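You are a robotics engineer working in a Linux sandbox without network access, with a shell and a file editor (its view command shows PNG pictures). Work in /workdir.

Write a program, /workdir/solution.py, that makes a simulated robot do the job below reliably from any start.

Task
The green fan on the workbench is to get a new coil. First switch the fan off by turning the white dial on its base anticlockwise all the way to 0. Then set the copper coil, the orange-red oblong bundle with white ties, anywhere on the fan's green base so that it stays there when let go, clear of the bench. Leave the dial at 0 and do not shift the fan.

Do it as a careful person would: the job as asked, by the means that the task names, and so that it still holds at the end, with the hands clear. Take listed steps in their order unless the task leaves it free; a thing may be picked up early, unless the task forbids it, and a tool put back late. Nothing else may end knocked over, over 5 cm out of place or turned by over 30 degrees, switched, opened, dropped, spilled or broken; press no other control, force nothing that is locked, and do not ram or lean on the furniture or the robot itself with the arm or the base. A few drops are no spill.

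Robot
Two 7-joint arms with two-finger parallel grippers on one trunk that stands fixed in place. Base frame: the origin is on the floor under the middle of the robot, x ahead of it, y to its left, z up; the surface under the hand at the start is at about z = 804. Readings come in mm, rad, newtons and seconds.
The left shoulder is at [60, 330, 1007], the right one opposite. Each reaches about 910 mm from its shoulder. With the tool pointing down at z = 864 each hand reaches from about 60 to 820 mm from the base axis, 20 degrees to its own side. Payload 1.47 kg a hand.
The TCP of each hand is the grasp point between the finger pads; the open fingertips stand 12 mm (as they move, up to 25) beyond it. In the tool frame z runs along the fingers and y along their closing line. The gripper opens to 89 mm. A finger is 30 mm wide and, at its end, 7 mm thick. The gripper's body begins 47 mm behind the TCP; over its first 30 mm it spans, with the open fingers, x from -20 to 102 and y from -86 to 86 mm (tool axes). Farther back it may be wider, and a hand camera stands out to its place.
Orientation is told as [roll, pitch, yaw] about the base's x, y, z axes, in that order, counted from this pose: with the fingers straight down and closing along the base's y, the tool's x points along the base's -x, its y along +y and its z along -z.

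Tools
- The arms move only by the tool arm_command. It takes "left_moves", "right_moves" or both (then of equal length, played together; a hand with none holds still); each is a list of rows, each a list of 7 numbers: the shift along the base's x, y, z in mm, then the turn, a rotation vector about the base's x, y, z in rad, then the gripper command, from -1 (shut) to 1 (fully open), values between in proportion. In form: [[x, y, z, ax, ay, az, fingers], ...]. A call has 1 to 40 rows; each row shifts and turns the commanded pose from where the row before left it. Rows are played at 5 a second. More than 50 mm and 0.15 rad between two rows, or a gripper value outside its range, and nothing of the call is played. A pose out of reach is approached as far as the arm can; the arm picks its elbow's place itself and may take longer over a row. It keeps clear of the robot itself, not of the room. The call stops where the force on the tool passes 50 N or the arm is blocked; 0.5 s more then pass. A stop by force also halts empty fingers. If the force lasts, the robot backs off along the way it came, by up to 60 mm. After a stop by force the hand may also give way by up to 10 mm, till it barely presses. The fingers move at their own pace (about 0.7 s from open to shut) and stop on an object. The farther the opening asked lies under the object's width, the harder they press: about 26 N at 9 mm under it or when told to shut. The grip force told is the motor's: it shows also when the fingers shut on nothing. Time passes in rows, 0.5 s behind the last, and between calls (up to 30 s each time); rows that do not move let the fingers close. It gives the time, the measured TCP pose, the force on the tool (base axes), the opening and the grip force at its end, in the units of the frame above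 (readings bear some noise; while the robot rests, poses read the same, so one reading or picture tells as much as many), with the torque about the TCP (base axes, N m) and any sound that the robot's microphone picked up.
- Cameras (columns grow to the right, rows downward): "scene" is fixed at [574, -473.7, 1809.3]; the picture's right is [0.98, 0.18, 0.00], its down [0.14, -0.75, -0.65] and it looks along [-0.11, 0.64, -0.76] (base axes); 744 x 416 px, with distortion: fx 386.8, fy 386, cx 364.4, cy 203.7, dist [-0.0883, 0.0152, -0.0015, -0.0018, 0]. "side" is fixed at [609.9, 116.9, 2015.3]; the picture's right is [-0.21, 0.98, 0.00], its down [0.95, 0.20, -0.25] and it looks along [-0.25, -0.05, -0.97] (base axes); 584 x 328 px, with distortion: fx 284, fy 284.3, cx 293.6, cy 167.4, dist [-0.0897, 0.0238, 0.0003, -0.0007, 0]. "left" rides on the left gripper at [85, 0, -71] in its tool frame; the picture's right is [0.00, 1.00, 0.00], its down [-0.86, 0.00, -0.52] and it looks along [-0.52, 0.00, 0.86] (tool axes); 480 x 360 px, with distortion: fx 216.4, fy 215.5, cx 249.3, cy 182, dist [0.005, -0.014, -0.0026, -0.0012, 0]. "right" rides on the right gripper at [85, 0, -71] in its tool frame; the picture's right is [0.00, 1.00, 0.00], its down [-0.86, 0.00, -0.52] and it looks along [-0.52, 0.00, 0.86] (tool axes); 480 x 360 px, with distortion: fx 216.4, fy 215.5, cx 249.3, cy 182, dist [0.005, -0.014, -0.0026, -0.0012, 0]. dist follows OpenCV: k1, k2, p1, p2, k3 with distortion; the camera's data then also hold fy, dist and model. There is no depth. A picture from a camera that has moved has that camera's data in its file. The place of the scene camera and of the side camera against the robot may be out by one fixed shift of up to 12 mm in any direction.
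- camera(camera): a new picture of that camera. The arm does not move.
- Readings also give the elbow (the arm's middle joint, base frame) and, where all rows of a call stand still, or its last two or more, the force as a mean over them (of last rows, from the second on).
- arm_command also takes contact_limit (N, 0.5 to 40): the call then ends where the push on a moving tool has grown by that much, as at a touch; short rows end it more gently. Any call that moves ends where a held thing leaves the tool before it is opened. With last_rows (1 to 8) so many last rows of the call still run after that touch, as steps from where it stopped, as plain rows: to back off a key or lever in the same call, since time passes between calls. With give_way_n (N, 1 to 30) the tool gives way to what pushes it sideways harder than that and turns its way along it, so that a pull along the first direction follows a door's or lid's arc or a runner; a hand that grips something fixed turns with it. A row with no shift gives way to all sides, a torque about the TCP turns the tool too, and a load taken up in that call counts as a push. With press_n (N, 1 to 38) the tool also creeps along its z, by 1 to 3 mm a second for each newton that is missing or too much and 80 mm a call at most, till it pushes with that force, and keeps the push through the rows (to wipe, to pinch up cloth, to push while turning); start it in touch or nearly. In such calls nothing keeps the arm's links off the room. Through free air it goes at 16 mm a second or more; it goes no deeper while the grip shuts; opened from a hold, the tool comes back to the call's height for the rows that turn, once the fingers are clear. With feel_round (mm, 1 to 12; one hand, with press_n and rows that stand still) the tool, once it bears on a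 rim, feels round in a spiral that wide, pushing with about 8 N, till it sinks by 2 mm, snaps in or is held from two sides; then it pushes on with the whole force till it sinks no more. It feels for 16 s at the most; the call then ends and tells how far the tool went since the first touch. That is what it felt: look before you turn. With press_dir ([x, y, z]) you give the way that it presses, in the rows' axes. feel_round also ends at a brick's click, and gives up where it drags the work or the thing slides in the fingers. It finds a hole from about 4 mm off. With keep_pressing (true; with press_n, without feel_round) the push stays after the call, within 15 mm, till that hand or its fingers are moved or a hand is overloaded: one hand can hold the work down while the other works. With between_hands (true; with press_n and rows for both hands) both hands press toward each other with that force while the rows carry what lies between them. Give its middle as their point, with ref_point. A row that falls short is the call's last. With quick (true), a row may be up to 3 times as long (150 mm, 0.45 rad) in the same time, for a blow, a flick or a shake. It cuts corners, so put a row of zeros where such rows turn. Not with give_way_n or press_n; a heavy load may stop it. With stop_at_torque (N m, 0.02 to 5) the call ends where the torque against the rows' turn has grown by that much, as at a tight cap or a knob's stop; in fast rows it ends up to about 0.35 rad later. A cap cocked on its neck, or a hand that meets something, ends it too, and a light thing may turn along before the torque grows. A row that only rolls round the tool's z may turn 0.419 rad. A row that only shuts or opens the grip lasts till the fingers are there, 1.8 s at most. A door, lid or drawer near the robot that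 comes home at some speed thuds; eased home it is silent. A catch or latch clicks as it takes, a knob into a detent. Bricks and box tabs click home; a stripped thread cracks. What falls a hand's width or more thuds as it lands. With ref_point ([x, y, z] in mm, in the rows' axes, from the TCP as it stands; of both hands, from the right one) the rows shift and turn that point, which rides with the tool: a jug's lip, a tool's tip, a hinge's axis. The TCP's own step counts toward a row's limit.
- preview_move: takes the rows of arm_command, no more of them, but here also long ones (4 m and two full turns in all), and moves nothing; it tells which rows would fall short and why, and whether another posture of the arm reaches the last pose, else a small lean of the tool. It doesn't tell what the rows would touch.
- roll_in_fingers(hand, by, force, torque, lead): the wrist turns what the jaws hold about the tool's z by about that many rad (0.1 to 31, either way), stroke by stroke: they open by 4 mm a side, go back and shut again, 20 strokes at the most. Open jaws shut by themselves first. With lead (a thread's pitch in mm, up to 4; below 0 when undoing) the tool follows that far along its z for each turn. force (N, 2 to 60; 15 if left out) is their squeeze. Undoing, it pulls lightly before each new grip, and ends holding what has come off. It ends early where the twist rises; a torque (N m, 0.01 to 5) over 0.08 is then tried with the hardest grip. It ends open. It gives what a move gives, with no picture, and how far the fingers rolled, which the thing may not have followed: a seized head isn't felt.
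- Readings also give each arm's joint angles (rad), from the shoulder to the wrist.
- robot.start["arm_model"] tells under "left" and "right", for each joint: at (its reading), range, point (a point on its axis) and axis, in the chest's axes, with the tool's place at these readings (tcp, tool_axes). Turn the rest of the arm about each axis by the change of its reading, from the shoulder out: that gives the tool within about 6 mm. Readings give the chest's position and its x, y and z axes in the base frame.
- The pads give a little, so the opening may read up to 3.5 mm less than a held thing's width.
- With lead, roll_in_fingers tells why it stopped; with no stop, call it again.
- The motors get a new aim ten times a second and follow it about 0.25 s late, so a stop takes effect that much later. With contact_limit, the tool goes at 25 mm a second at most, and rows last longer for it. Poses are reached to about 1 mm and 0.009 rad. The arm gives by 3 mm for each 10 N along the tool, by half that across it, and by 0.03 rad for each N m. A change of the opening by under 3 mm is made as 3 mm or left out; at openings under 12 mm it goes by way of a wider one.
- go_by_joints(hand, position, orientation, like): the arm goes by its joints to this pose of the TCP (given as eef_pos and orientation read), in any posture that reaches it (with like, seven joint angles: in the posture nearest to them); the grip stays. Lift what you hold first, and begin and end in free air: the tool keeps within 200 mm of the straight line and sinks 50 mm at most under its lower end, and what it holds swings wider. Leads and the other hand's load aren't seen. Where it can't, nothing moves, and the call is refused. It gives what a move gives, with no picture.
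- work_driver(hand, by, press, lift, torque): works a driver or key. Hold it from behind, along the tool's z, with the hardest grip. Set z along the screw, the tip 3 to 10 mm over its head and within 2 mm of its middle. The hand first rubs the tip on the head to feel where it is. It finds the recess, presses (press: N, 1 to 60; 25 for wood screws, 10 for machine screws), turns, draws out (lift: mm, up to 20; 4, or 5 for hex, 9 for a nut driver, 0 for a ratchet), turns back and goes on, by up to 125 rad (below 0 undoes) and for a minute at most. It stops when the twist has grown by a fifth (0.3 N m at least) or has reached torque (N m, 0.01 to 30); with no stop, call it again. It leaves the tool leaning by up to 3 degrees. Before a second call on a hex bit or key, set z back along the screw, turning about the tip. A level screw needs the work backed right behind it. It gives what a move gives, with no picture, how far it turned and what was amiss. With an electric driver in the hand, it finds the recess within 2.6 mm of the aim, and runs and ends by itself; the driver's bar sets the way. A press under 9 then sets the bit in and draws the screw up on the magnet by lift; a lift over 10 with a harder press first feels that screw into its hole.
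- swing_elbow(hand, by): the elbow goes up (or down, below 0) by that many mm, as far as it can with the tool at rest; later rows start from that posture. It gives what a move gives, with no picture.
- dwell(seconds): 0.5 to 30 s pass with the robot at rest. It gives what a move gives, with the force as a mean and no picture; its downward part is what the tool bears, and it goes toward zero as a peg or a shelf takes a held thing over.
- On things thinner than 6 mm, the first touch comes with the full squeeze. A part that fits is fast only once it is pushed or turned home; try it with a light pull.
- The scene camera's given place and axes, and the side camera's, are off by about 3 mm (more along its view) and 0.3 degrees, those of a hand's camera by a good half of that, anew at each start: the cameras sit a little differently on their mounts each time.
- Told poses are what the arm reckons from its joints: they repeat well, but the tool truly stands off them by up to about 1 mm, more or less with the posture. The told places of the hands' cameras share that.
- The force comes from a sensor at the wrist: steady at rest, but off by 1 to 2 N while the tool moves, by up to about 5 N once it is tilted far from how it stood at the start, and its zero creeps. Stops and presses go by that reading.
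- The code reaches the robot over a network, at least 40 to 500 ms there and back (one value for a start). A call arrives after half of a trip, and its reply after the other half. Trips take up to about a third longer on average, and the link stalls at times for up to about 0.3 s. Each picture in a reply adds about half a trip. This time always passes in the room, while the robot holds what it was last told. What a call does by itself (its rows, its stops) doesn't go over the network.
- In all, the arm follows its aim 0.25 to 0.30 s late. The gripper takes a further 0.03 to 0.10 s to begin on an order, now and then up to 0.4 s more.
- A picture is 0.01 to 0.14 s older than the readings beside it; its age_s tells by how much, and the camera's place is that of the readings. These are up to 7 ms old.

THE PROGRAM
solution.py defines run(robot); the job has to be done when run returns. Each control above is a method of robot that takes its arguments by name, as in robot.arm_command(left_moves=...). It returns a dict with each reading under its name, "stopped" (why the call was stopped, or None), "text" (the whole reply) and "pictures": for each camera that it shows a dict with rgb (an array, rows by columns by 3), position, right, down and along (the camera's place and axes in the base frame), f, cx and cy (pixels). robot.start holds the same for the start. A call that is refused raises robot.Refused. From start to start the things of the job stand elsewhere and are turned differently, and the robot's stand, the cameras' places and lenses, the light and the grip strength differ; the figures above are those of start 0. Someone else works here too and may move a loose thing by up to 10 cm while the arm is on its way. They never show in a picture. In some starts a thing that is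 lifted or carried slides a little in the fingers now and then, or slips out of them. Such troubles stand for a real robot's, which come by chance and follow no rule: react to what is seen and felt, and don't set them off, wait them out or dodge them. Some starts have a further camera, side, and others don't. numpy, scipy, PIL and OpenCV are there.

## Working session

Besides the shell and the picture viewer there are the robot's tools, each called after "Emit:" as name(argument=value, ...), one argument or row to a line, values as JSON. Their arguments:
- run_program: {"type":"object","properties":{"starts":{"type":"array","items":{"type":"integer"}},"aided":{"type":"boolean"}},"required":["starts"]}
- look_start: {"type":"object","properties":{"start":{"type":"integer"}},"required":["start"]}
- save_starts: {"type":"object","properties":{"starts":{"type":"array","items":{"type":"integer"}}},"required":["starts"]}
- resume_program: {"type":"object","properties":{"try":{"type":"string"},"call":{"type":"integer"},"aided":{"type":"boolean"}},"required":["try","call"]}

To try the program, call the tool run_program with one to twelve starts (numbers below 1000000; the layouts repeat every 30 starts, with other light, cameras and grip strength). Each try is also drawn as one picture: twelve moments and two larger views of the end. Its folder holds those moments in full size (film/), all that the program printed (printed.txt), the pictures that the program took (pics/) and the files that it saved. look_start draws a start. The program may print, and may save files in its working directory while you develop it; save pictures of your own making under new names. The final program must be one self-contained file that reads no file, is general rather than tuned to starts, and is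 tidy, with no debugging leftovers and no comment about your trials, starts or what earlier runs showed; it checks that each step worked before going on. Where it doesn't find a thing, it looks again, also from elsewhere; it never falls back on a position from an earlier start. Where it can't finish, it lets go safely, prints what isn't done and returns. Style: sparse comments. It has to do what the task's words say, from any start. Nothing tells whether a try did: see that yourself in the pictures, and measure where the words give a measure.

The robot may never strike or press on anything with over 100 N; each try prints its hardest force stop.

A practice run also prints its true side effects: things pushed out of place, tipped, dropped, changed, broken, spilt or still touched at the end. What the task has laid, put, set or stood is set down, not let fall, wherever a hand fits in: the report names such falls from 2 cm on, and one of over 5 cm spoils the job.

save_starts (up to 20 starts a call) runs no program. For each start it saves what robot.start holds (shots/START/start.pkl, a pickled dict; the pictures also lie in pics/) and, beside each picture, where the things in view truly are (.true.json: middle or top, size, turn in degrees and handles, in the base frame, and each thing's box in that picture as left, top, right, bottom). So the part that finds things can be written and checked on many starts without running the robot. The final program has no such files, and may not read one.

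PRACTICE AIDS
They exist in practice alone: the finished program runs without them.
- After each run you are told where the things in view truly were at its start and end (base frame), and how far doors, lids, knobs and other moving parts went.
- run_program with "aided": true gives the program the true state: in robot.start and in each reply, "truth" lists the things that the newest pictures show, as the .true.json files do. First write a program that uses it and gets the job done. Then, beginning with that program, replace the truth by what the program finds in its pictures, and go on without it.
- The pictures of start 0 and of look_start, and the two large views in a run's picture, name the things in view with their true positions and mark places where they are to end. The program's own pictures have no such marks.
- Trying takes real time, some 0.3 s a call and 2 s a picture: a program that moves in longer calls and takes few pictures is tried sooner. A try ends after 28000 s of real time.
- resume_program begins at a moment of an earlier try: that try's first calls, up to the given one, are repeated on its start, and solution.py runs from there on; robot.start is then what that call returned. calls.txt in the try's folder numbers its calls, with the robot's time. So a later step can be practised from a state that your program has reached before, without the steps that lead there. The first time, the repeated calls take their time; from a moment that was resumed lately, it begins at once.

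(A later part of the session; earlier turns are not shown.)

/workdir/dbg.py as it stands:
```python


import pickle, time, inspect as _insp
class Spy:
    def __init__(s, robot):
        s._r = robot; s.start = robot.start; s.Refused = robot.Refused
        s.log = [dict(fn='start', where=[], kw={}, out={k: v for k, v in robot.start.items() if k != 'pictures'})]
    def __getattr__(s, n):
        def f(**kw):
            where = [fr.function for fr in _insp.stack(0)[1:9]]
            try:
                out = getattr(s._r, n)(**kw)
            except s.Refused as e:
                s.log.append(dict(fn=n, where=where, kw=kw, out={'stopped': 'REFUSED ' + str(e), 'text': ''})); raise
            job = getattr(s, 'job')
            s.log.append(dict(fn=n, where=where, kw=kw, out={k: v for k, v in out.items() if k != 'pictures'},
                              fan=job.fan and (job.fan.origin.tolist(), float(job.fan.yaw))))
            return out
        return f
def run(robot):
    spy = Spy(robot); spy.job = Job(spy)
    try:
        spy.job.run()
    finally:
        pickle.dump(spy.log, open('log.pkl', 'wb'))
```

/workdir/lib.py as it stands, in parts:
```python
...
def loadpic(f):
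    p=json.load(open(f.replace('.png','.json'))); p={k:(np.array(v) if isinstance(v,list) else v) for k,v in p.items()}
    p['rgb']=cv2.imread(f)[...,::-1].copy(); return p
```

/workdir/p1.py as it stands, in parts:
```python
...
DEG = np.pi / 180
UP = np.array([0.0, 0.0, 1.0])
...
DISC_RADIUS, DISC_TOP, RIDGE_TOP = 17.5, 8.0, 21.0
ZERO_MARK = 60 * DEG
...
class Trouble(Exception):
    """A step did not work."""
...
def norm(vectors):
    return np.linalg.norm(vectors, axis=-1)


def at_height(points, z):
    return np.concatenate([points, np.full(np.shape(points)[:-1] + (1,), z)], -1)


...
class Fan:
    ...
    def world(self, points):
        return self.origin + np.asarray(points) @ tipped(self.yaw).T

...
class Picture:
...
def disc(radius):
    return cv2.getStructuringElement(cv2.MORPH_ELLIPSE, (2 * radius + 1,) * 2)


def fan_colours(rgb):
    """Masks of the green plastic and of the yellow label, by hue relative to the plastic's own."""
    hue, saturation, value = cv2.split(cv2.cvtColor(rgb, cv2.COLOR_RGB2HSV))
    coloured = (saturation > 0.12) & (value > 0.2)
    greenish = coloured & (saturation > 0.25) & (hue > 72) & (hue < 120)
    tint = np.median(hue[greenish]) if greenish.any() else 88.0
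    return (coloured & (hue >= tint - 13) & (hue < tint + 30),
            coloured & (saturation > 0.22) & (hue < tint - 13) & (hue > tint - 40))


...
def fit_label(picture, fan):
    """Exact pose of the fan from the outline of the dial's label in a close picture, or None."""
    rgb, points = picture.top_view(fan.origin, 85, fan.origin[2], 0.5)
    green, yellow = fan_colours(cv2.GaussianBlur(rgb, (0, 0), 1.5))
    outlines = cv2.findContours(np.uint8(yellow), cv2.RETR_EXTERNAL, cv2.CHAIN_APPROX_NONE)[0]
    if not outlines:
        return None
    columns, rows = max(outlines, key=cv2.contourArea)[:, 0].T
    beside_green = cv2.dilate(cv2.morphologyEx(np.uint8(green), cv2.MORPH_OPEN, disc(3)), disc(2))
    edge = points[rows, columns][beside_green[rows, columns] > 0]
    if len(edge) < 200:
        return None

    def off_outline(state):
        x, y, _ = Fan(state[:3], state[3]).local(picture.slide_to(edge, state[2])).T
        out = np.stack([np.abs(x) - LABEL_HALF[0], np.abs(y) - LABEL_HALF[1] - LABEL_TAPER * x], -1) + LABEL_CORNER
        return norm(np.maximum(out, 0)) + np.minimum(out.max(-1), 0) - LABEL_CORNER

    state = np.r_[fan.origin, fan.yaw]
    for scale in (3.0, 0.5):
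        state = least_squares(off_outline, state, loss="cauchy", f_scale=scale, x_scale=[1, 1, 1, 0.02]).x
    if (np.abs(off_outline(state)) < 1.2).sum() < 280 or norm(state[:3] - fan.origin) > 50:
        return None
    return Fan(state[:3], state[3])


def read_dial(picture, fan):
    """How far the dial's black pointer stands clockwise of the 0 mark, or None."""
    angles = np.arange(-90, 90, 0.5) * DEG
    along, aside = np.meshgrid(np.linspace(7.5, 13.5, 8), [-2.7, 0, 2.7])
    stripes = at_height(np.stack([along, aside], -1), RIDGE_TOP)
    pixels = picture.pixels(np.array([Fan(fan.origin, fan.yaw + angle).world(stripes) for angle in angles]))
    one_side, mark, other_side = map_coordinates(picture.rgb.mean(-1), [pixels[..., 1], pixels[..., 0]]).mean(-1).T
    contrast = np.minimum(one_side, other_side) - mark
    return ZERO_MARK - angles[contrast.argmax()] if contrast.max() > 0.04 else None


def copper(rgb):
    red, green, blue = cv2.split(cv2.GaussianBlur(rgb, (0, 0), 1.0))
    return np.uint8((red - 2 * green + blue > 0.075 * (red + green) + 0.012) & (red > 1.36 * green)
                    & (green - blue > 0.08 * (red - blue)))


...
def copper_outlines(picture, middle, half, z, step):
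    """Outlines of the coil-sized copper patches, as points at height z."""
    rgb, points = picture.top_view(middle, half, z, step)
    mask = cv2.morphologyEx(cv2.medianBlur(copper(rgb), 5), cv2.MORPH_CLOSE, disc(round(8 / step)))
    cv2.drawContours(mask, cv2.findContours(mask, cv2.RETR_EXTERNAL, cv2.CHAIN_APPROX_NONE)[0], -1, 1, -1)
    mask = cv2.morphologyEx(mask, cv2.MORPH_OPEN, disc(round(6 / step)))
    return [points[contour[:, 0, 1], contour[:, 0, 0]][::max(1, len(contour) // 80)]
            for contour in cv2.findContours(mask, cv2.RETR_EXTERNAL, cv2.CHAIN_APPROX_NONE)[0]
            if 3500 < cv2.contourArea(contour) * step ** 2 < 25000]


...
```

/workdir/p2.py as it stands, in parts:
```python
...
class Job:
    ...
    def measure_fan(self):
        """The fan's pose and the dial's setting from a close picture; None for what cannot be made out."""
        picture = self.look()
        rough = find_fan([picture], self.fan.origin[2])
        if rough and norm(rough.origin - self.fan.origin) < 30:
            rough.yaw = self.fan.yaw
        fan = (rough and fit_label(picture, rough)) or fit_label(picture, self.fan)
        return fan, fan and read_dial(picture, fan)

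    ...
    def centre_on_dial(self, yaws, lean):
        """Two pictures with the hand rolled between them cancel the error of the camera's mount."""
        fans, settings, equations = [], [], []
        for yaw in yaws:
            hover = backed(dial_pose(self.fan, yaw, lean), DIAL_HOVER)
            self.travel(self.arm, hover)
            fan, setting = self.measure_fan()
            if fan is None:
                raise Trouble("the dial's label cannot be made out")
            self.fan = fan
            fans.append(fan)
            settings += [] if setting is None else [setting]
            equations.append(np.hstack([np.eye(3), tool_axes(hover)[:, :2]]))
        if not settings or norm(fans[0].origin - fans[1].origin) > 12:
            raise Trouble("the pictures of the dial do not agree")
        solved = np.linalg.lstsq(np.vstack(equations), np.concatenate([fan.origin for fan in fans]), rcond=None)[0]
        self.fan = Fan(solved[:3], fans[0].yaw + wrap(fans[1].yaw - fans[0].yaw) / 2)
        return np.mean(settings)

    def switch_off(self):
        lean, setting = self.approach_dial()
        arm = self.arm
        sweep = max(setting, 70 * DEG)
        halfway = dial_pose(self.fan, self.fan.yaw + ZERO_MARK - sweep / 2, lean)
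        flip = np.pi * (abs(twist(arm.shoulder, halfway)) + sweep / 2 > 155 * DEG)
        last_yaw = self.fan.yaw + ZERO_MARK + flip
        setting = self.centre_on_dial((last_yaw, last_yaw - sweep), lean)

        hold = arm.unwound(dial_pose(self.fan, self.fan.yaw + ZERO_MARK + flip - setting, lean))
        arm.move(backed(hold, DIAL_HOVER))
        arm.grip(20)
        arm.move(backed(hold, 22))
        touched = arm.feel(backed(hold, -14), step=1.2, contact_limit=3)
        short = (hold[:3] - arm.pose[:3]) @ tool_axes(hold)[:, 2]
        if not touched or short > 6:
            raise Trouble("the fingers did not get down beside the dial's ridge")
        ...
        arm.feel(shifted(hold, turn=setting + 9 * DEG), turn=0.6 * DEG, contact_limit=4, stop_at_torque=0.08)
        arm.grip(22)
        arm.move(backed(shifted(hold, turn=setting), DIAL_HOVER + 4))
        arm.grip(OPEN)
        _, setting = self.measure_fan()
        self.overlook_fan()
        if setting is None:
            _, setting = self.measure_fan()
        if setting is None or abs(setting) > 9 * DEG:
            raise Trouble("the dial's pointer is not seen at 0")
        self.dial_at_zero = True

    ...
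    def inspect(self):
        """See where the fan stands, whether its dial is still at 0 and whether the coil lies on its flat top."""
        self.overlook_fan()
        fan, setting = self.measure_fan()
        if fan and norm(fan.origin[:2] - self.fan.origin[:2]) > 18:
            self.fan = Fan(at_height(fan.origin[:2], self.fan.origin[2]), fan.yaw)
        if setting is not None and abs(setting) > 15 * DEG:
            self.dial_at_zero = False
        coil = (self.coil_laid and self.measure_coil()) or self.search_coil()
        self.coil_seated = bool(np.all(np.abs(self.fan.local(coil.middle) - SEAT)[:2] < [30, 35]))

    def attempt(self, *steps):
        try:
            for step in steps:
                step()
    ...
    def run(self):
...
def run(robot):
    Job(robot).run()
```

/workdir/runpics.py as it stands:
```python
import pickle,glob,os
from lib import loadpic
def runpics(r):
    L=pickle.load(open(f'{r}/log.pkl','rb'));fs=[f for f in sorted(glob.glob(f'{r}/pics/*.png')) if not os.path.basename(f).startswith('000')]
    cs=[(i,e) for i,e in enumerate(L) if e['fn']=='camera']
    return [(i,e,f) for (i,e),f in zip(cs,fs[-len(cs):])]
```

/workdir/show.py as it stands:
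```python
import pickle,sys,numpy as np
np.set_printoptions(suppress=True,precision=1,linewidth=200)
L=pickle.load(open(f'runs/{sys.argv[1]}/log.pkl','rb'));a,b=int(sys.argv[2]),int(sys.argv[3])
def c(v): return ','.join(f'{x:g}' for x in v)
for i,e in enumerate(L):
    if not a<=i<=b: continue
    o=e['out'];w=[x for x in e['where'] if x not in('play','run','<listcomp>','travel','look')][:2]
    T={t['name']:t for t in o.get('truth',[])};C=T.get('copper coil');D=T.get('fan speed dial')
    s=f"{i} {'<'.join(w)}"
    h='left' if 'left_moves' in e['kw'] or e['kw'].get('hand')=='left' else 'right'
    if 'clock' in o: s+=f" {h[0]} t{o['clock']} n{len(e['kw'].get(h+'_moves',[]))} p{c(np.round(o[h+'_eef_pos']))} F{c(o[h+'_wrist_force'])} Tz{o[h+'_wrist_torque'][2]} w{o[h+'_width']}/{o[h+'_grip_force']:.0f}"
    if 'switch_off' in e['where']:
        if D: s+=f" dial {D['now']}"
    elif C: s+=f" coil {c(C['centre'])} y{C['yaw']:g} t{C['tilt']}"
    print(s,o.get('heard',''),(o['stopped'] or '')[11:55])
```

View /workdir/v/a.png

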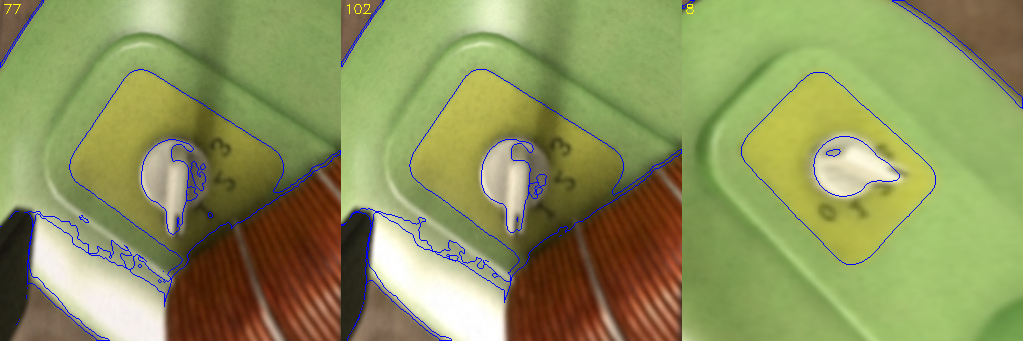

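```bash
cd /workdir && python3 - <<'E'
s=open('p1.py').read()
s=s.replace('''    outlines = cv2.findContours(np.uint8(yellow), cv2.RETR_EXTERNAL, cv2.CHAIN_APPROX_NONE)[0]
    if not outlines:''','''    outlines = contours(opened(yellow, 4))
    if not outlines:''')
s=s.replace("cv2.dilate(cv2.morphologyEx(np.uint8(green), cv2.MORPH_OPEN, disc(3)), disc(2))","cv2.dilate(opened(green, 3), disc(2))")
s=s.replace('''def fan_colours(rgb):''','''def opened(mask, radius):
    return cv2.morphologyEx(np.uint8(mask), cv2.MORPH_OPEN, disc(radius))


def contours(mask):
    return cv2.findContours(mask, cv2.RETR_EXTERNAL, cv2.CHAIN_APPROX_NONE)[0]


def fan_colours(rgb):''')
s=s.replace('''    cv2.drawContours(mask, cv2.findContours(mask, cv2.RETR_EXTERNAL, cv2.CHAIN_APPROX_NONE)[0], -1, 1, -1)
    mask = cv2.morphologyEx(mask, cv2.MORPH_OPEN, disc(round(6 / step)))
''','''    cv2.drawContours(mask, contours(mask), -1, 1, -1)
''').replace("for contour in cv2.findContours(mask, cv2.RETR_EXTERNAL, cv2.CHAIN_APPROX_NONE)[0]\n","for contour in contours(opened(mask, round(6 / step)))\n")
a=s.index('def read_dial(');b=s.index('def copper(')
s=s[:a]+'''def read_dial(picture, fan):
    """How far the dial stands clockwise of the 0 mark, by the direction in which its ridge's edges run."""
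    angles = np.arange(-90, 90) * DEG
    patch = at_height(np.stack(np.meshgrid(np.arange(-12, 13), np.arange(-7, 8)), -1), DISC_TOP + 4)
    pixels = picture.pixels(np.array([Fan(fan.origin, fan.yaw + angle).world(patch) for angle in angles]))
    edges = np.diff(map_coordinates(picture.rgb.mean(-1), [pixels[..., 1], pixels[..., 0]]), axis=1)
    straightness = (edges.mean(-1) ** 2).sum(-1) / (edges ** 2 + 1e-9).mean(-1).sum(-1)
    return ZERO_MARK - angles[straightness.argmax()]


'''+s[b:]
open('p1.py','w').write(s)

s=open('p2.py').read()
s=s.replace('''        """The fan's pose and the dial's setting from a close picture; None for what cannot be made out."""''','''        """The fan's pose and the dial's setting from a close picture; both None if the label is not made out."""''')
s=s.replace('''            settings += [] if setting is None else [setting]
''','''            settings.append(setting)
''')
s=s.replace('''        if not settings or norm(fans[0].origin - fans[1].origin) > 12:''','''        if norm(fans[0].origin - fans[1].origin) > 12:''')
s=s.replace('''        return np.mean(settings)
''','''        return settings
''')
s=s.replace('''        setting = self.centre_on_dial((last_yaw, last_yaw - sweep), lean)
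''','''        settings = self.centre_on_dial((last_yaw, last_yaw - sweep), lean)
        setting = settings[int(np.mean(settings) > sweep / 2)]  # the view along the ridge reads best
''')
s=s.replace("if setting is None or abs(setting) > 9 * DEG:\n            raise Trouble(\"the dial's pointer is not seen at 0\")","if setting is None or abs(setting) > 12 * DEG:\n            raise Trouble(\"the dial is not seen at 0\")")
s=s.replace('''        if setting is not None and abs(setting) > 15 * DEG:
            self.dial_at_zero = False
''','')
s=s.replace('''[:2] < [30, 35]))
''','''[:2] < [30, 35]))
        if self.coil_seated and fan and abs(setting) > 20 * DEG:
            self.dial_at_zero = False
            raise Trouble("the dial is no longer seen at 0")
''')
open('p2.py','w').write(s)
E
cat > t5.py <<'E'
import sys
from runpics import *
from p1 import *
np.set_printoptions(suppress=True,precision=1,linewidth=170)
D=[]
for r in sorted(sum([glob.glob('runs/'+a) for a in sys.argv[1:]],[])):
  for i,e,f in runpics(r):
    if 'measure_fan' not in e['where'] or 'truth' not in e['out']: continue
    p=Picture(loadpic(f));fan0=Fan(np.array(e['fan'][0]),e['fan'][1]);fan=fit_label(p,fan0)
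    d=[t for t in e['out']['truth'] if t['name']=='fan speed dial'][0]
    if fan is None: print('nofit',r,i);continue
    err=fan.origin-d['pivot']+2*UP
    if norm(err)>11: print('bad',r,i,err)
    D.append((e['where'][2],read_dial(p,fan)/DEG-d['now']))
for w in sorted({d[0] for d in D}):
    E=np.array([d[1] for d in D if d[0]==w]);print(w,len(E),'%.1f %.1f %.0f %.0f'%(E.mean(),E.std(),E.min(),E.max()))
E
python3 t5.py '00[89]*' '01*'; cat p1.py p2.py dbg.py > solution.py; python3 show.py 010_start4 30 42 | cut -c1-170; python3 show.py 010_start5 132 150 | grep lift | cut -c1-170
```

```text
bad runs/008_start51 8 [  5.   -2.1 -10.8]
approach_dial 23 0.1 2.3 -5 4
centre_on_dial 46 1.9 4.2 -6 11
inspect 34 -2.9 1.5 -5 1
switch_off 25 -0.1 1.3 -4 1
30 can_move<hover_over coil 421,-9,826 y115 t0  
31 move<hover_over l t53.3 n40 p405,-21,917 F0.3,-0.4,0.8 Tz0.06 w88.8/0 coil 421,-9,826 y115 t0  
32 move<hover_over l t54.9 n5 p377,-32,906 F0.2,-0.5,0.6 Tz0.06 w88.8/0 coil 421,-9,826 y115 t0  
33 move<hover_over l t55.6 n1 p378,-32,908 F0.2,-0.6,0.4 Tz0.07 w88.8/0 coil 421,-9,826 y115 t0  
34 measure_coil<reach_round_coil coil 421,-9,826 y115 t0  
35 grip<reach_round_coil l t57.2 n2 p378,-32,908 F0.2,-0.5,0.5 Tz0.06 w65.9/0 coil 421,-9,826 y115 t0  
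36 feel<reach_round_coil l t60.7 n21 p397,-20,868 F0.3,-0.6,1.1 Tz0.08 w65.9/0 coil 455,-55,826 y115 t0  row 15 (left hand): the force on the tool ch
37 move<reach_round_coil l t61.5 n1 p395,-20,871 F0.1,-0.4,0.5 Tz0.05 w65.9/0 coil 455,-55,826 y115 t0  
38 reach_round_coil<seat_coil coil 455,-55,826 y115 t0  
39 feel<let_go l t63.4 n5 p369,-32,919 F0.2,-0.2,0.4 Tz0.04 w65.9/0 coil 455,-55,826 y115 t0  
40 grip<let_go l t64.7 n2 p370,-31,920 F0.3,-0.3,0.6 Tz0.04 w88.8/0 coil 455,-55,826 y115 t0  
41 move<overlook_fan l t73.3 n40 p602,60,987 F-0.1,-0.5,0.3 Tz0.0 w88.8/0 coil 455,-55,826 y115 t0  
42 move<overlook_fan l t74.9 n5 p631,72,995 F0.1,-0.5,0.2 Tz0.0 w88.8/0 coil 455,-55,826 y115 t0  
143 grip<lift_coil l t213.3 n2 p580,202,876 F-0.9,-0.6,1.2 Tz-0.03 w48.1/28 coil 583,199,866 y-125 t0  
144 move<lift_coil l t215.3 n3 p580,201,904 F0.3,-0.2,-2.3 Tz0.0 w48.1/28 coil 583,199,869 y-126 t0  
145 lift_coil<seat_coil coil 583,199,869 y-126 t0  
```

Emit:
run_program(
  starts=[14,15,16,17,18,19,21,22,24,25,27,28],
  aided=true,
)

```text
start 14: the program ran to its end; ended at 103 s after 54 calls; force stops 0; side effects: none; picture: runs/011_start14/film.png
truly, at the start (base frame, mm): fan speed dial middle [584.0, 97.0, 873.0], turned to 80.0 degrees (shut 0.0, open 120.0); copper coil middle [330.0, -20.0, 824.0], turned 157.0 degrees; floor fan middle [652.0, 111.0, 1006.0], turned 76.0 degrees
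truly, at the end (base frame, mm): fan speed dial middle [584.0, 97.0, 873.0], turned to 0.0 degrees (shut 0.0, open 120.0); copper coil middle [649.0, 113.0, 882.0], turned -145.0 degrees; floor fan middle [652.0, 111.0, 1006.0], turned 76.0 degrees
truly, parts that move: fan speed dial turns from 0 (shut) to 120 (open) degrees: 80 at the start, 0 to 80 on the way, 0 at the end; left bench drawer slides from 0 (shut) to 320 (open) mm: 0 at the start, 0 to 0 on the way, 0 at the end; fan rotor turns from 0 (shut) to 360 (open) degrees: 92493.5 at the start, 92493.5 to 305310 on the way, 305310 at the end; fan head turns from 0 (shut) to -24 (open) degrees: -0.2 at the start, -0.2 to -0.2 on the way, -0.2 at the end
The dial is at 0.
The coil lies on the fan's base.

start 15: the program ran to its end; ended at 93 s after 54 calls; force stops 0; side effects: none; picture: runs/011_start15/film.png
truly, at the start (base frame, mm): fan speed dial middle [656.0, 109.0, 870.0], turned to 80.0 degrees (shut 0.0, open 120.0); copper coil middle [570.0, -103.0, 821.0], turned -101.0 degrees; floor fan middle [713.0, 150.0, 1003.0], turned 101.0 degrees
truly, at the end (base frame, mm): fan speed dial middle [656.0, 109.0, 870.0], turned to 0.0 degrees (shut 0.0, open 120.0); copper coil middle [708.0, 152.0, 879.0], turned -121.0 degrees; floor fan middle [713.0, 150.0, 1003.0], turned 101.0 degrees
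truly, parts that move: fan speed dial turns from 0 (shut) to 120 (open) degrees: 80 at the start, 0 to 80 on the way, 0 at the end; left bench drawer slides from 0 (shut) to 320 (open) mm: 0 at the start, 0 to 0 on the way, 0 at the end; fan rotor turns from 0 (shut) to 360 (open) degrees: 90868.6 at the start, 90868.6 to 269231 on the way, 269231 at the end; fan head turns from 0 (shut) to -24 (open) degrees: -0.2 at the start, -0.2 to -0.2 on the way, -0.2 at the end
The dial is at 0.
The coil lies on the fan's base.

start 16: the program ran to its end; ended at 114 s after 55 calls; force stops 0; side effects: none; picture: runs/011_start16/film.png
truly, at the start (base frame, mm): fan speed dial middle [545.0, 119.0, 859.0], turned to 80.0 degrees (shut 0.0, open 120.0); copper coil middle [432.0, -200.0, 810.0], turned 61.0 degrees; floor fan middle [606.0, 152.0, 992.0], turned 93.0 degrees; fan rotor middle [707.0, 149.0, 1328.0], turned to 44887.0 degrees (shut 0.0, open 360.0)
truly, at the end (base frame, mm): fan speed dial middle [545.0, 119.0, 859.0], turned to 0.0 degrees (shut 0.0, open 120.0); copper coil middle [604.0, 154.0, 868.0], turned 51.0 degrees; floor fan middle [606.0, 152.0, 992.0], turned 93.0 degrees
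truly, parts that move: fan speed dial turns from 0 (shut) to 120 (open) degrees: 80 at the start, 0 to 80.1 on the way, 0 at the end; fan rotor turns from 0 (shut) to 360 (open) degrees: 44887 at the start, 44887 to 307354 on the way, 307354 at the end; left bench drawer slides from 0 (shut) to 320 (open) mm: 0 at the start, 0 to 0 on the way, 0 at the end; fan head turns from 0 (shut) to -24 (open) degrees: -0.2 at the start, -0.2 to -0.2 on the way, -0.2 at the end
The dial is at 0.
The coil lies on the fan's base.

start 17: the program ran to its end; ended at 100 s after 70 calls; force stops 0; side effects: none; picture: runs/011_start17/film.png
truly, at the start (base frame, mm): fan speed dial middle [523.0, 149.0, 863.0], turned to 80.0 degrees (shut 0.0, open 120.0); copper coil middle [412.0, -110.0, 814.0], turned -18.0 degrees; floor fan middle [582.0, 185.0, 996.0], turned 96.0 degrees; fan rotor middle [684.0, 187.0, 1331.0], turned to 44947.2 degrees (shut 0.0, open 360.0)
truly, at the end (base frame, mm): fan speed dial middle [523.0, 149.0, 863.0], turned to 0.0 degrees (shut 0.0, open 120.0); copper coil middle [580.0, 187.0, 872.0], turned 54.0 degrees; floor fan middle [582.0, 185.0, 996.0], turned 96.0 degrees; fan rotor middle [683.0, 187.0, 1331.0], turned to 254509.3 degrees (shut 0.0, open 360.0)
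truly, parts that move: fan speed dial turns from 0 (shut) to 120 (open) degrees: 80 at the start, -0 to 80 on the way, 0 at the end; fan rotor turns from 0 (shut) to 360 (open) degrees: 44947.2 at the start, 44947.2 to 254509 on the way, 254509 at the end; left bench drawer slides from 0 (shut) to 320 (open) mm: 0 at the start, 0 to 0 on the way, 0 at the end; fan head turns from 0 (shut) to -24 (open) degrees: -0.2 at the start, -0.2 to -0.2 on the way, -0.2 at the end
Setback: the coil is not between the fingers
The dial is at 0.
The coil lies on the fan's base.

start 18: the program ran to its end; ended at 90 s after 54 calls; force stops 0; side effects: none; picture: runs/011_start18/film.png
truly, at the start (base frame, mm): fan speed dial middle [466.0, 202.0, 860.0], turned to 80.0 degrees (shut 0.0, open 120.0); copper coil middle [445.0, -113.0, 811.0], turned -180.0 degrees; floor fan middle [517.0, 250.0, 993.0], turned 109.0 degrees; fan rotor middle [615.0, 274.0, 1328.0], turned to 45428.8 degrees (shut 0.0, open 360.0); fan head middle [640.0, 341.0, 1296.0], turned to -0.2 degrees (shut 0.0, open -24.0)
truly, at the end (base frame, mm): fan speed dial middle [466.0, 202.0, 860.0], turned to 0.0 degrees (shut 0.0, open 120.0); copper coil middle [513.0, 250.0, 869.0], turned -113.0 degrees; floor fan middle [517.0, 250.0, 993.0], turned 109.0 degrees; fan rotor middle [615.0, 274.0, 1328.0], turned to 269206.8 degrees (shut 0.0, open 360.0); fan head middle [640.0, 341.0, 1296.0], turned to -0.2 degrees (shut 0.0, open -24.0)
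truly, parts that move: fan speed dial turns from 0 (shut) to 120 (open) degrees: 80 at the start, 0 to 80.1 on the way, 0 at the end; fan rotor turns from 0 (shut) to 360 (open) degrees: 45428.8 at the start, 45428.8 to 269207 on the way, 269207 at the end; fan head turns from 0 (shut) to -24 (open) degrees: -0.2 at the start, -0.2 to -0.2 on the way, -0.2 at the end; left bench drawer slides from 0 (shut) to 320 (open) mm: 0 at the start, 0 to 0 on the way, 0 at the end
The dial is at 0.
The coil lies on the fan's base.

start 19: the program ran to its end; ended at 110 s after 50 calls; force stops 0; side effects: none; picture: runs/011_start19/film.png
truly, at the start (base frame, mm): fan speed dial middle [586.0, 80.0, 867.0], turned to 80.0 degrees (shut 0.0, open 120.0); copper coil middle [390.0, -174.0, 818.0], turned -148.0 degrees; floor fan middle [654.0, 95.0, 1000.0], turned 78.0 degrees
truly, at the end (base frame, mm): fan speed dial middle [586.0, 80.0, 867.0], turned to 0.0 degrees (shut 0.0, open 120.0); copper coil middle [652.0, 99.0, 876.0], turned -144.0 degrees; floor fan middle [654.0, 95.0, 1000.0], turned 78.0 degrees
truly, parts that move: fan speed dial turns from 0 (shut) to 120 (open) degrees: 80 at the start, -0 to 80 on the way, 0 at the end; left bench drawer slides from 0 (shut) to 320 (open) mm: 0 at the start, 0 to 0 on the way, 0 at the end; fan rotor turns from 0 (shut) to 360 (open) degrees: 96104.2 at the start, 96104.2 to 316411 on the way, 316411 at the end; fan head turns from 0 (shut) to -24 (open) degrees: -0.2 at the start, -0.2 to -0.2 on the way, -0.2 at the end; middle bench drawer slides from 0 (shut) to 320 (open) mm: 0 at the start, 0 to 0 on the way, 0 at the end
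The dial is at 0.
The coil lies on the fan's base.

start 21: the program ran to its end; ended at 109 s after 57 calls; force stops 0; side effects: none; picture: runs/011_start21/film.png
truly, at the start (base frame, mm): fan speed dial middle [704.0, 59.0, 869.0], turned to 80.0 degrees (shut 0.0, open 120.0); copper coil middle [362.0, 54.0, 820.0], turned -71.0 degrees; floor fan middle [757.0, 105.0, 1002.0], turned 106.0 degrees
truly, at the end (base frame, mm): fan speed dial middle [704.0, 59.0, 869.0], turned to 0.0 degrees (shut 0.0, open 120.0); copper coil middle [753.0, 108.0, 878.0], turned -116.0 degrees; floor fan middle [757.0, 105.0, 1002.0], turned 106.0 degrees
truly, parts that move: fan speed dial turns from 0 (shut) to 120 (open) degrees: 80 at the start, 0 to 80 on the way, 0 at the end; left bench drawer slides from 0 (shut) to 320 (open) mm: 0 at the start, 0 to 0 on the way, 0 at the end; fan head turns from 0 (shut) to -24 (open) degrees: -0.2 at the start, -0.2 to -0.2 on the way, -0.2 at the end; fan rotor turns from 0 (shut) to 360 (open) degrees: 288282 at the start, 288282 to 288282 on the way, 288282 at the end
The dial is at 0.
The coil lies on the fan's base.

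start 22: the program ran to its end; ended at 81 s after 50 calls; force stops 0; side effects: none; picture: runs/011_start22/film.png
truly, at the start (base frame, mm): fan speed dial middle [529.0, 75.0, 867.0], turned to 80.0 degrees (shut 0.0, open 120.0); copper coil middle [350.0, -206.0, 818.0], turned -12.0 degrees; floor fan middle [593.0, 101.0, 1000.0], turned 88.0 degrees; fan head middle [741.0, 141.0, 1303.0], turned to -0.2 degrees (shut 0.0, open -24.0); fan rotor middle [693.0, 88.0, 1336.0], turned to 45669.5 degrees (shut 0.0, open 360.0)
truly, at the end (base frame, mm): fan speed dial middle [529.0, 75.0, 867.0], turned to 0.0 degrees (shut 0.0, open 120.0); copper coil middle [588.0, 106.0, 876.0], turned 46.0 degrees; floor fan middle [593.0, 101.0, 1000.0], turned 88.0 degrees
truly, parts that move: fan speed dial turns from 0 (shut) to 120 (open) degrees: 80 at the start, 0 to 80 on the way, 0 at the end; fan head turns from 0 (shut) to -24 (open) degrees: -0.2 at the start, -0.2 to -0.2 on the way, -0.2 at the end; fan rotor turns from 0 (shut) to 360 (open) degrees: 45669.5 at the start, 45669.5 to 242695 on the way, 242695 at the end; left bench drawer slides from 0 (shut) to 320 (open) mm: 0 at the start, 0 to 0 on the way, 0 at the end; middle bench drawer slides from 0 (shut) to 320 (open) mm: 0 at the start, 0 to 0 on the way, 0 at the end
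The dial is at 0.
The coil lies on the fan's base.

start 24: the program ran to its end; ended at 102 s after 55 calls; force stops 0; side effects: none; picture: runs/011_start24/film.png
truly, at the start (base frame, mm): fan speed dial middle [696.0, 30.0, 868.0], turned to 80.0 degrees (shut 0.0, open 120.0); copper coil middle [489.0, -56.0, 820.0], turned -14.0 degrees; floor fan middle [761.0, 56.0, 1001.0], turned 87.0 degrees
truly, at the end (base frame, mm): fan speed dial middle [696.0, 30.0, 868.0], turned to 0.0 degrees (shut 0.0, open 120.0); copper coil middle [758.0, 60.0, 878.0], turned 45.0 degrees; floor fan middle [761.0, 56.0, 1001.0], turned 87.0 degrees
truly, parts that move: fan speed dial turns from 0 (shut) to 120 (open) degrees: 80 at the start, 0 to 80 on the way, 0 at the end; left bench drawer slides from 0 (shut) to 320 (open) mm: 0 at the start, 0 to 0 on the way, 0 at the end; fan head turns from 0 (shut) to -24 (open) degrees: -0.2 at the start, -0.2 to -0.2 on the way, -0.2 at the end; fan rotor turns from 0 (shut) to 360 (open) degrees: 290182 at the start, 290182 to 290182 on the way, 290182 at the end
The dial is at 0.
The coil lies on the fan's base.

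start 25: the program ran to its end; ended at 92 s after 62 calls; force stops 0; side effects: none; picture: runs/011_start25/film.png
truly, at the start (base frame, mm): fan speed dial middle [556.0, 134.0, 870.0], turned to 80.0 degrees (shut 0.0, open 120.0); copper coil middle [304.0, -33.0, 822.0], turned 22.0 degrees; floor fan middle [620.0, 163.0, 1003.0], turned 89.0 degrees
truly, at the end (base frame, mm): fan speed dial middle [556.0, 134.0, 870.0], turned to 0.0 degrees (shut 0.0, open 120.0); copper coil middle [618.0, 166.0, 880.0], turned 47.0 degrees; floor fan middle [620.0, 163.0, 1003.0], turned 89.0 degrees
truly, parts that move: fan speed dial turns from 0 (shut) to 120 (open) degrees: 80 at the start, 0 to 80 on the way, 0 at the end; left bench drawer slides from 0 (shut) to 320 (open) mm: 0 at the start, 0 to 0 on the way, 0 at the end; fan rotor turns from 0 (shut) to 360 (open) degrees: 88280.9 at the start, 88280.9 to 261149 on the way, 261149 at the end; fan head turns from 0 (shut) to -24 (open) degrees: -0.2 at the start, -0.2 to -0.2 on the way, -0.2 at the end
The dial is at 0.
The coil lies on the fan's base.

start 27: the program ran to its end; ended at 91 s after 51 calls; force stops 0; side effects: none; picture: runs/011_start27/film.png
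truly, at the start (base frame, mm): fan speed dial middle [602.0, 118.0, 869.0], turned to 80.0 degrees (shut 0.0, open 120.0); copper coil middle [433.0, -110.0, 820.0], turned 84.0 degrees; floor fan middle [663.0, 152.0, 1002.0], turned 94.0 degrees
truly, at the end (base frame, mm): fan speed dial middle [602.0, 118.0, 869.0], turned to 0.0 degrees (shut 0.0, open 120.0); copper coil middle [659.0, 156.0, 878.0], turned 52.0 degrees; floor fan middle [663.0, 152.0, 1002.0], turned 94.0 degrees
truly, parts that move: fan speed dial turns from 0 (shut) to 120 (open) degrees: 80 at the start, 0 to 80 on the way, 0 at the end; left bench drawer slides from 0 (shut) to 320 (open) mm: 0 at the start, 0 to 0 on the way, 0 at the end; fan rotor turns from 0 (shut) to 360 (open) degrees: 86114.4 at the start, 86114.4 to 255641 on the way, 255641 at the end; fan head turns from 0 (shut) to -24 (open) degrees: -0.2 at the start, -0.2 to -0.2 on the way, -0.2 at the end
The dial is at 0.
The coil lies on the fan's base.

start 28: the program ran to its end; ended at 108 s after 54 calls; force stops 0; side effects: none; picture: runs/011_start28/film.png
truly, at the start (base frame, mm): fan speed dial middle [540.0, 95.0, 859.0], turned to 80.0 degrees (shut 0.0, open 120.0); copper coil middle [340.0, -64.0, 810.0], turned -136.0 degrees; floor fan middle [603.0, 123.0, 992.0], turned 89.0 degrees; fan rotor middle [704.0, 113.0, 1327.0], turned to 44887.0 degrees (shut 0.0, open 360.0)
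truly, at the end (base frame, mm): fan speed dial middle [540.0, 95.0, 859.0], turned to 0.0 degrees (shut 0.0, open 120.0); copper coil middle [602.0, 126.0, 868.0], turned -133.0 degrees; floor fan middle [603.0, 123.0, 992.0], turned 89.0 degrees
truly, parts that move: fan speed dial turns from 0 (shut) to 120 (open) degrees: 80 at the start, 0 to 80.1 on the way, 0 at the end; fan rotor turns from 0 (shut) to 360 (open) degrees: 44887 at the start, 44887 to 294703 on the way, 294703 at the end; left bench drawer slides from 0 (shut) to 320 (open) mm: 0 at the start, 0 to 0 on the way, 0 at the end; fan head turns from 0 (shut) to -24 (open) degrees: -0.2 at the start, -0.2 to -0.2 on the way, -0.2 at the end
The dial is at 0.
The coil lies on the fan's base.
```

```bash
cd /workdir && python3 audit.py '011*'
```

```text
011_start14 n55 t103 Fmax 3.3@40 |l Tz-0.06 err[ 0.6  0.4 -0.6] d-0.0 |l Fz-2.1 rel[ 0.  0. -1.] tilt0>0 at[66.3 -1.  17.6]
011_start15 n55 t93 Fmax 2.9@42 |l Tz-0.06 err[ 0.1 -1.  -0.5] d-0.0 |l Fz-1.9 rel[ 0.  0. -1.] tilt0>0 at[68.   1.5 17.5]
011_start16 n56 t114 Fmax 4.3@41 |l Tz-0.02 err[ 0.2  0.3 -1. ] d-0.0 |l Fz-3.0 rel[ 0.  0. -1.] tilt0>0 at[68.3 -0.7 18. ]
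011_start17 n71 t100 Fmax 3.2@58 |l Tz-0.05 err[0.3 0.6 0.9] d-0.0 |l Fz-2.5 rel[0. 0. 0.] tilt0>0 at[67.9 -1.  17.1]
     ['the coil is not between the fingers']
011_start18 n55 t90 Fmax 2.7@40 |l Tz-0.03 err[-0.5  1.4 -0.9] d-0.0 |l Fz-1.1 rel[0. 0. 0.] tilt0>0 at[66.6 -2.4 18.9]
011_start19 n51 t110 Fmax 3.5@42 |l Tz-0.07 err[0.6 0.  0.3] d-0.0 |l Fz-2.2 rel[0. 0. 0.] tilt0>0 at[68.1  0.4 17.7]
011_start21 n58 t109 Fmax 3.6@44 |l Tz-0.02 err[ 0.9 -0.9  1. ] d-0.0 |l Fz-0.6 rel[0. 0. 0.] tilt0>0 at[69.3  2.5 16. ]
011_start22 n51 t81 Fmax 2.6@43 |l Tz-0.08 err[-0.1  0.5 -0.3] d-0.0 |l Fz-2.6 rel[ 0.  0. -1.] tilt0>0 at[66.5  2.  17.3]
011_start24 n56 t102 Fmax 3.4@40 |l Tz-0.04 err[ 0.8  0.3 -0. ] d-0.0 |l Fz-1.0 rel[0. 0. 0.] tilt0>0 at[68.1  0.2 18. ]
011_start25 n63 t92 Fmax 3.8@50 |l Tz-0.07 err[ 0.2  0.1 -0.1] d-0.0 |l Fz-3.1 rel[1. 0. 0.] tilt0>0 at[69.6  0.7 18.1]
011_start27 n52 t91 Fmax 3.1@41 |l Tz-0.05 err[0.1 0.  0.3] d-0.0 |l Fz-2.3 rel[0. 0. 0.] tilt0>0 at[68.3  2.1 17.7]
011_start28 n55 t107 Fmax 2.9@40 |l Tz-0.07 err[-0.1 -0.3  0.2] d-0.0 |l Fz-1.6 rel[0. 0. 0.] tilt0>0 at[69.6 -0.7 17.8]
```

```bash
cd /workdir && python3 show.py 011_start17 30 38 | cut -c1-150;python3 show.py 011_start25 30 46 | grep -v "search<"| cut -c1-150
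```

```text
30 can_move<hover_over coil 412,-110,814 y-18 t0  
31 move<hover_over l t48.1 n16 p425,-68,897 F0.2,-0.1,0.3 Tz0.0 w88.8/0 coil 412,-110,814 y-18 t0  
32 measure_coil<reach_round_coil coil 412,-110,814 y-18 t0  
33 grip<reach_round_coil l t49.7 n2 p425,-67,897 F0.4,0.1,-0.1 Tz0.0 w66.0/0 coil 412,-110,814 y-18 t0  
34 feel<reach_round_coil l t53.1 n20 p419,-90,857 F0.1,0.3,0.9 Tz0.01 w66.0/1 coil 386,-28,814 y-19 t0  row 14 (left hand): the force on the tool ch
35 move<reach_round_coil l t53.9 n1 p420,-87,860 F0.2,-0.2,-0.1 Tz0.01 w66.0/0 coil 386,-28,814 y-19 t0  
36 reach_round_coil<seat_coil coil 386,-28,814 y-19 t0  
37 feel<let_go l t55.6 n5 p428,-61,908 F0.2,0.1,-0.1 Tz0.01 w66.0/0 coil 386,-28,814 y-19 t0  
38 grip<let_go l t57.0 n2 p428,-61,908 F0.1,0,-0.2 Tz0.02 w88.8/0 coil 386,-28,814 y-19 t0  
30 can_move<hover_over coil 304,-33,822 y22 t0  
31 move<hover_over l t51.7 n24 p289,9,906 F0.7,-0.6,-0.3 Tz-0.04 w88.8/0 coil 370,30,822 y19 t0  
32 move<hover_over l t52.6 n1 p287,12,904 F0.8,-0.2,-0.2 Tz-0.06 w88.8/0 coil 370,30,822 y19 t0  
33 measure_coil<reach_round_coil coil 370,30,822 y19 t0  
38 can_move<hover_over coil 370,30,822 y19 t0  
39 move<hover_over l t55.8 n3 p353,70,905 F0.8,-0.7,-0.4 Tz-0.05 w88.8/0 coil 370,30,822 y19 t0  
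40 measure_coil<reach_round_coil coil 370,30,822 y19 t0  
41 can_move<hover_over coil 370,30,822 y19 t0  
42 move<hover_over l t57.1 n1 p356,73,904 F0.9,-0.6,-0.4 Tz-0.06 w88.8/0 coil 370,30,822 y19 t0  
43 measure_coil<reach_round_coil coil 370,30,822 y19 t0  
44 grip<reach_round_coil l t58.6 n2 p356,73,904 F0.6,-0.4,-0.4 Tz-0.05 w66.0/0 coil 370,30,822 y19 t0  
45 feel<reach_round_coil l t63.3 n20 p367,36,834 F0.4,-0.4,-0.2 Tz-0.04 w66.0/0 coil 370,30,822 y19 t0  
46 reach_round_coil<seat_coil coil 370,30,822 y19 t0  
```

View /workdir/runs/011_start21/film.png

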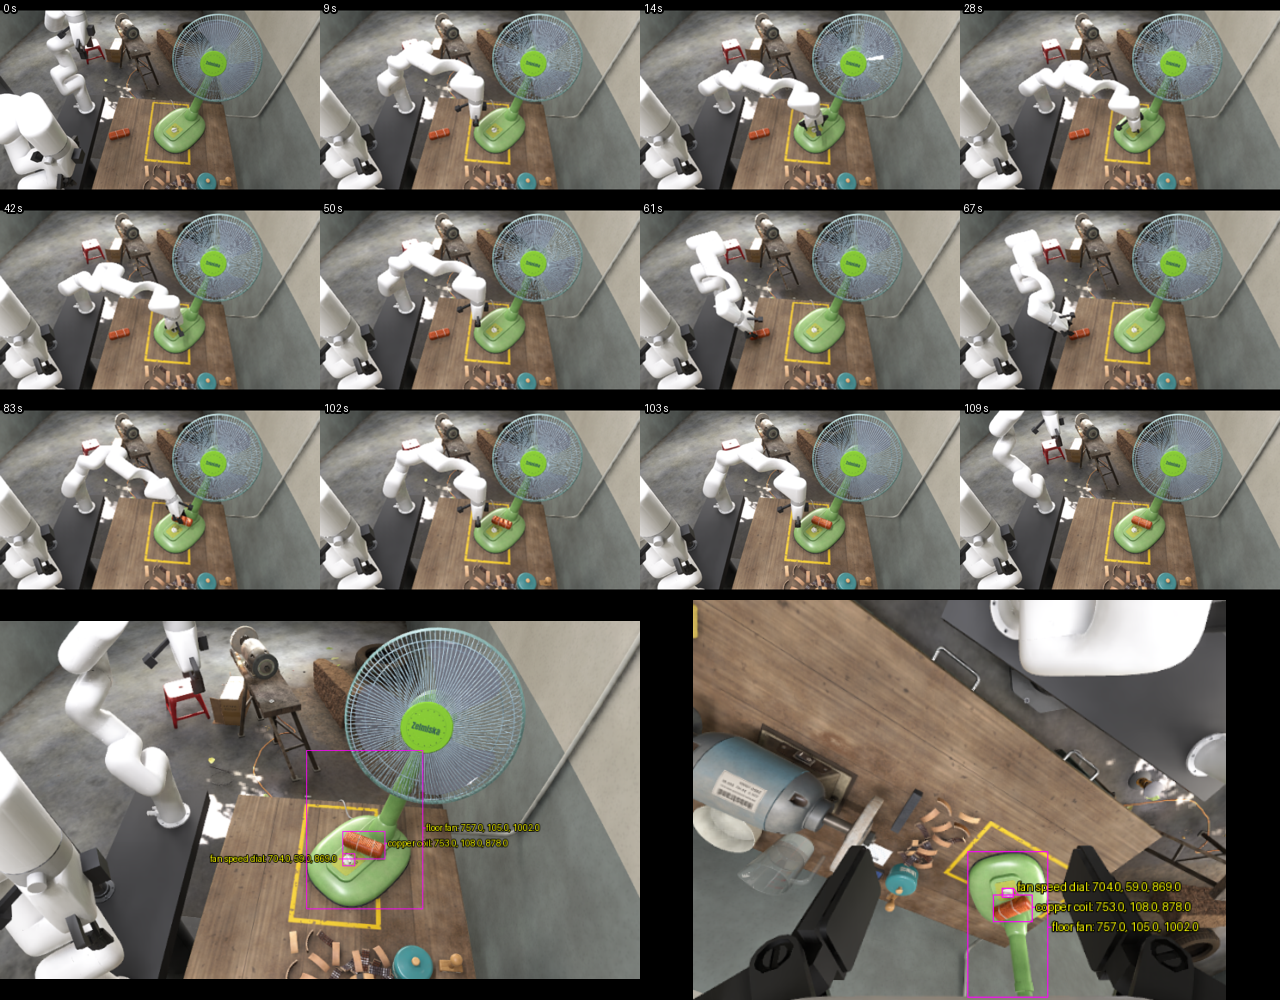

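```bash
cd /workdir && cat > varA.py <<'E'

_pg = plan_grasps
def plan_grasps(arms, fan, coil):
    o = _pg(arms, fan, coil)
    if STATE['n'] == 0 and 'hover_over' in [f.function for f in _insp.stack(0)[1:3]]:
        return [g for g in o if g[0].side == -1] or o
    return o
STATE = {'n': 0}
_lay = Job.lay_coil
def lay(self, *a):
    _lay(self, *a); STATE['n'] += 1
Job.lay_coil = lay
E
cat p1.py p2.py dbg.py varA.py > solution.py
```

```text
(no output)
```

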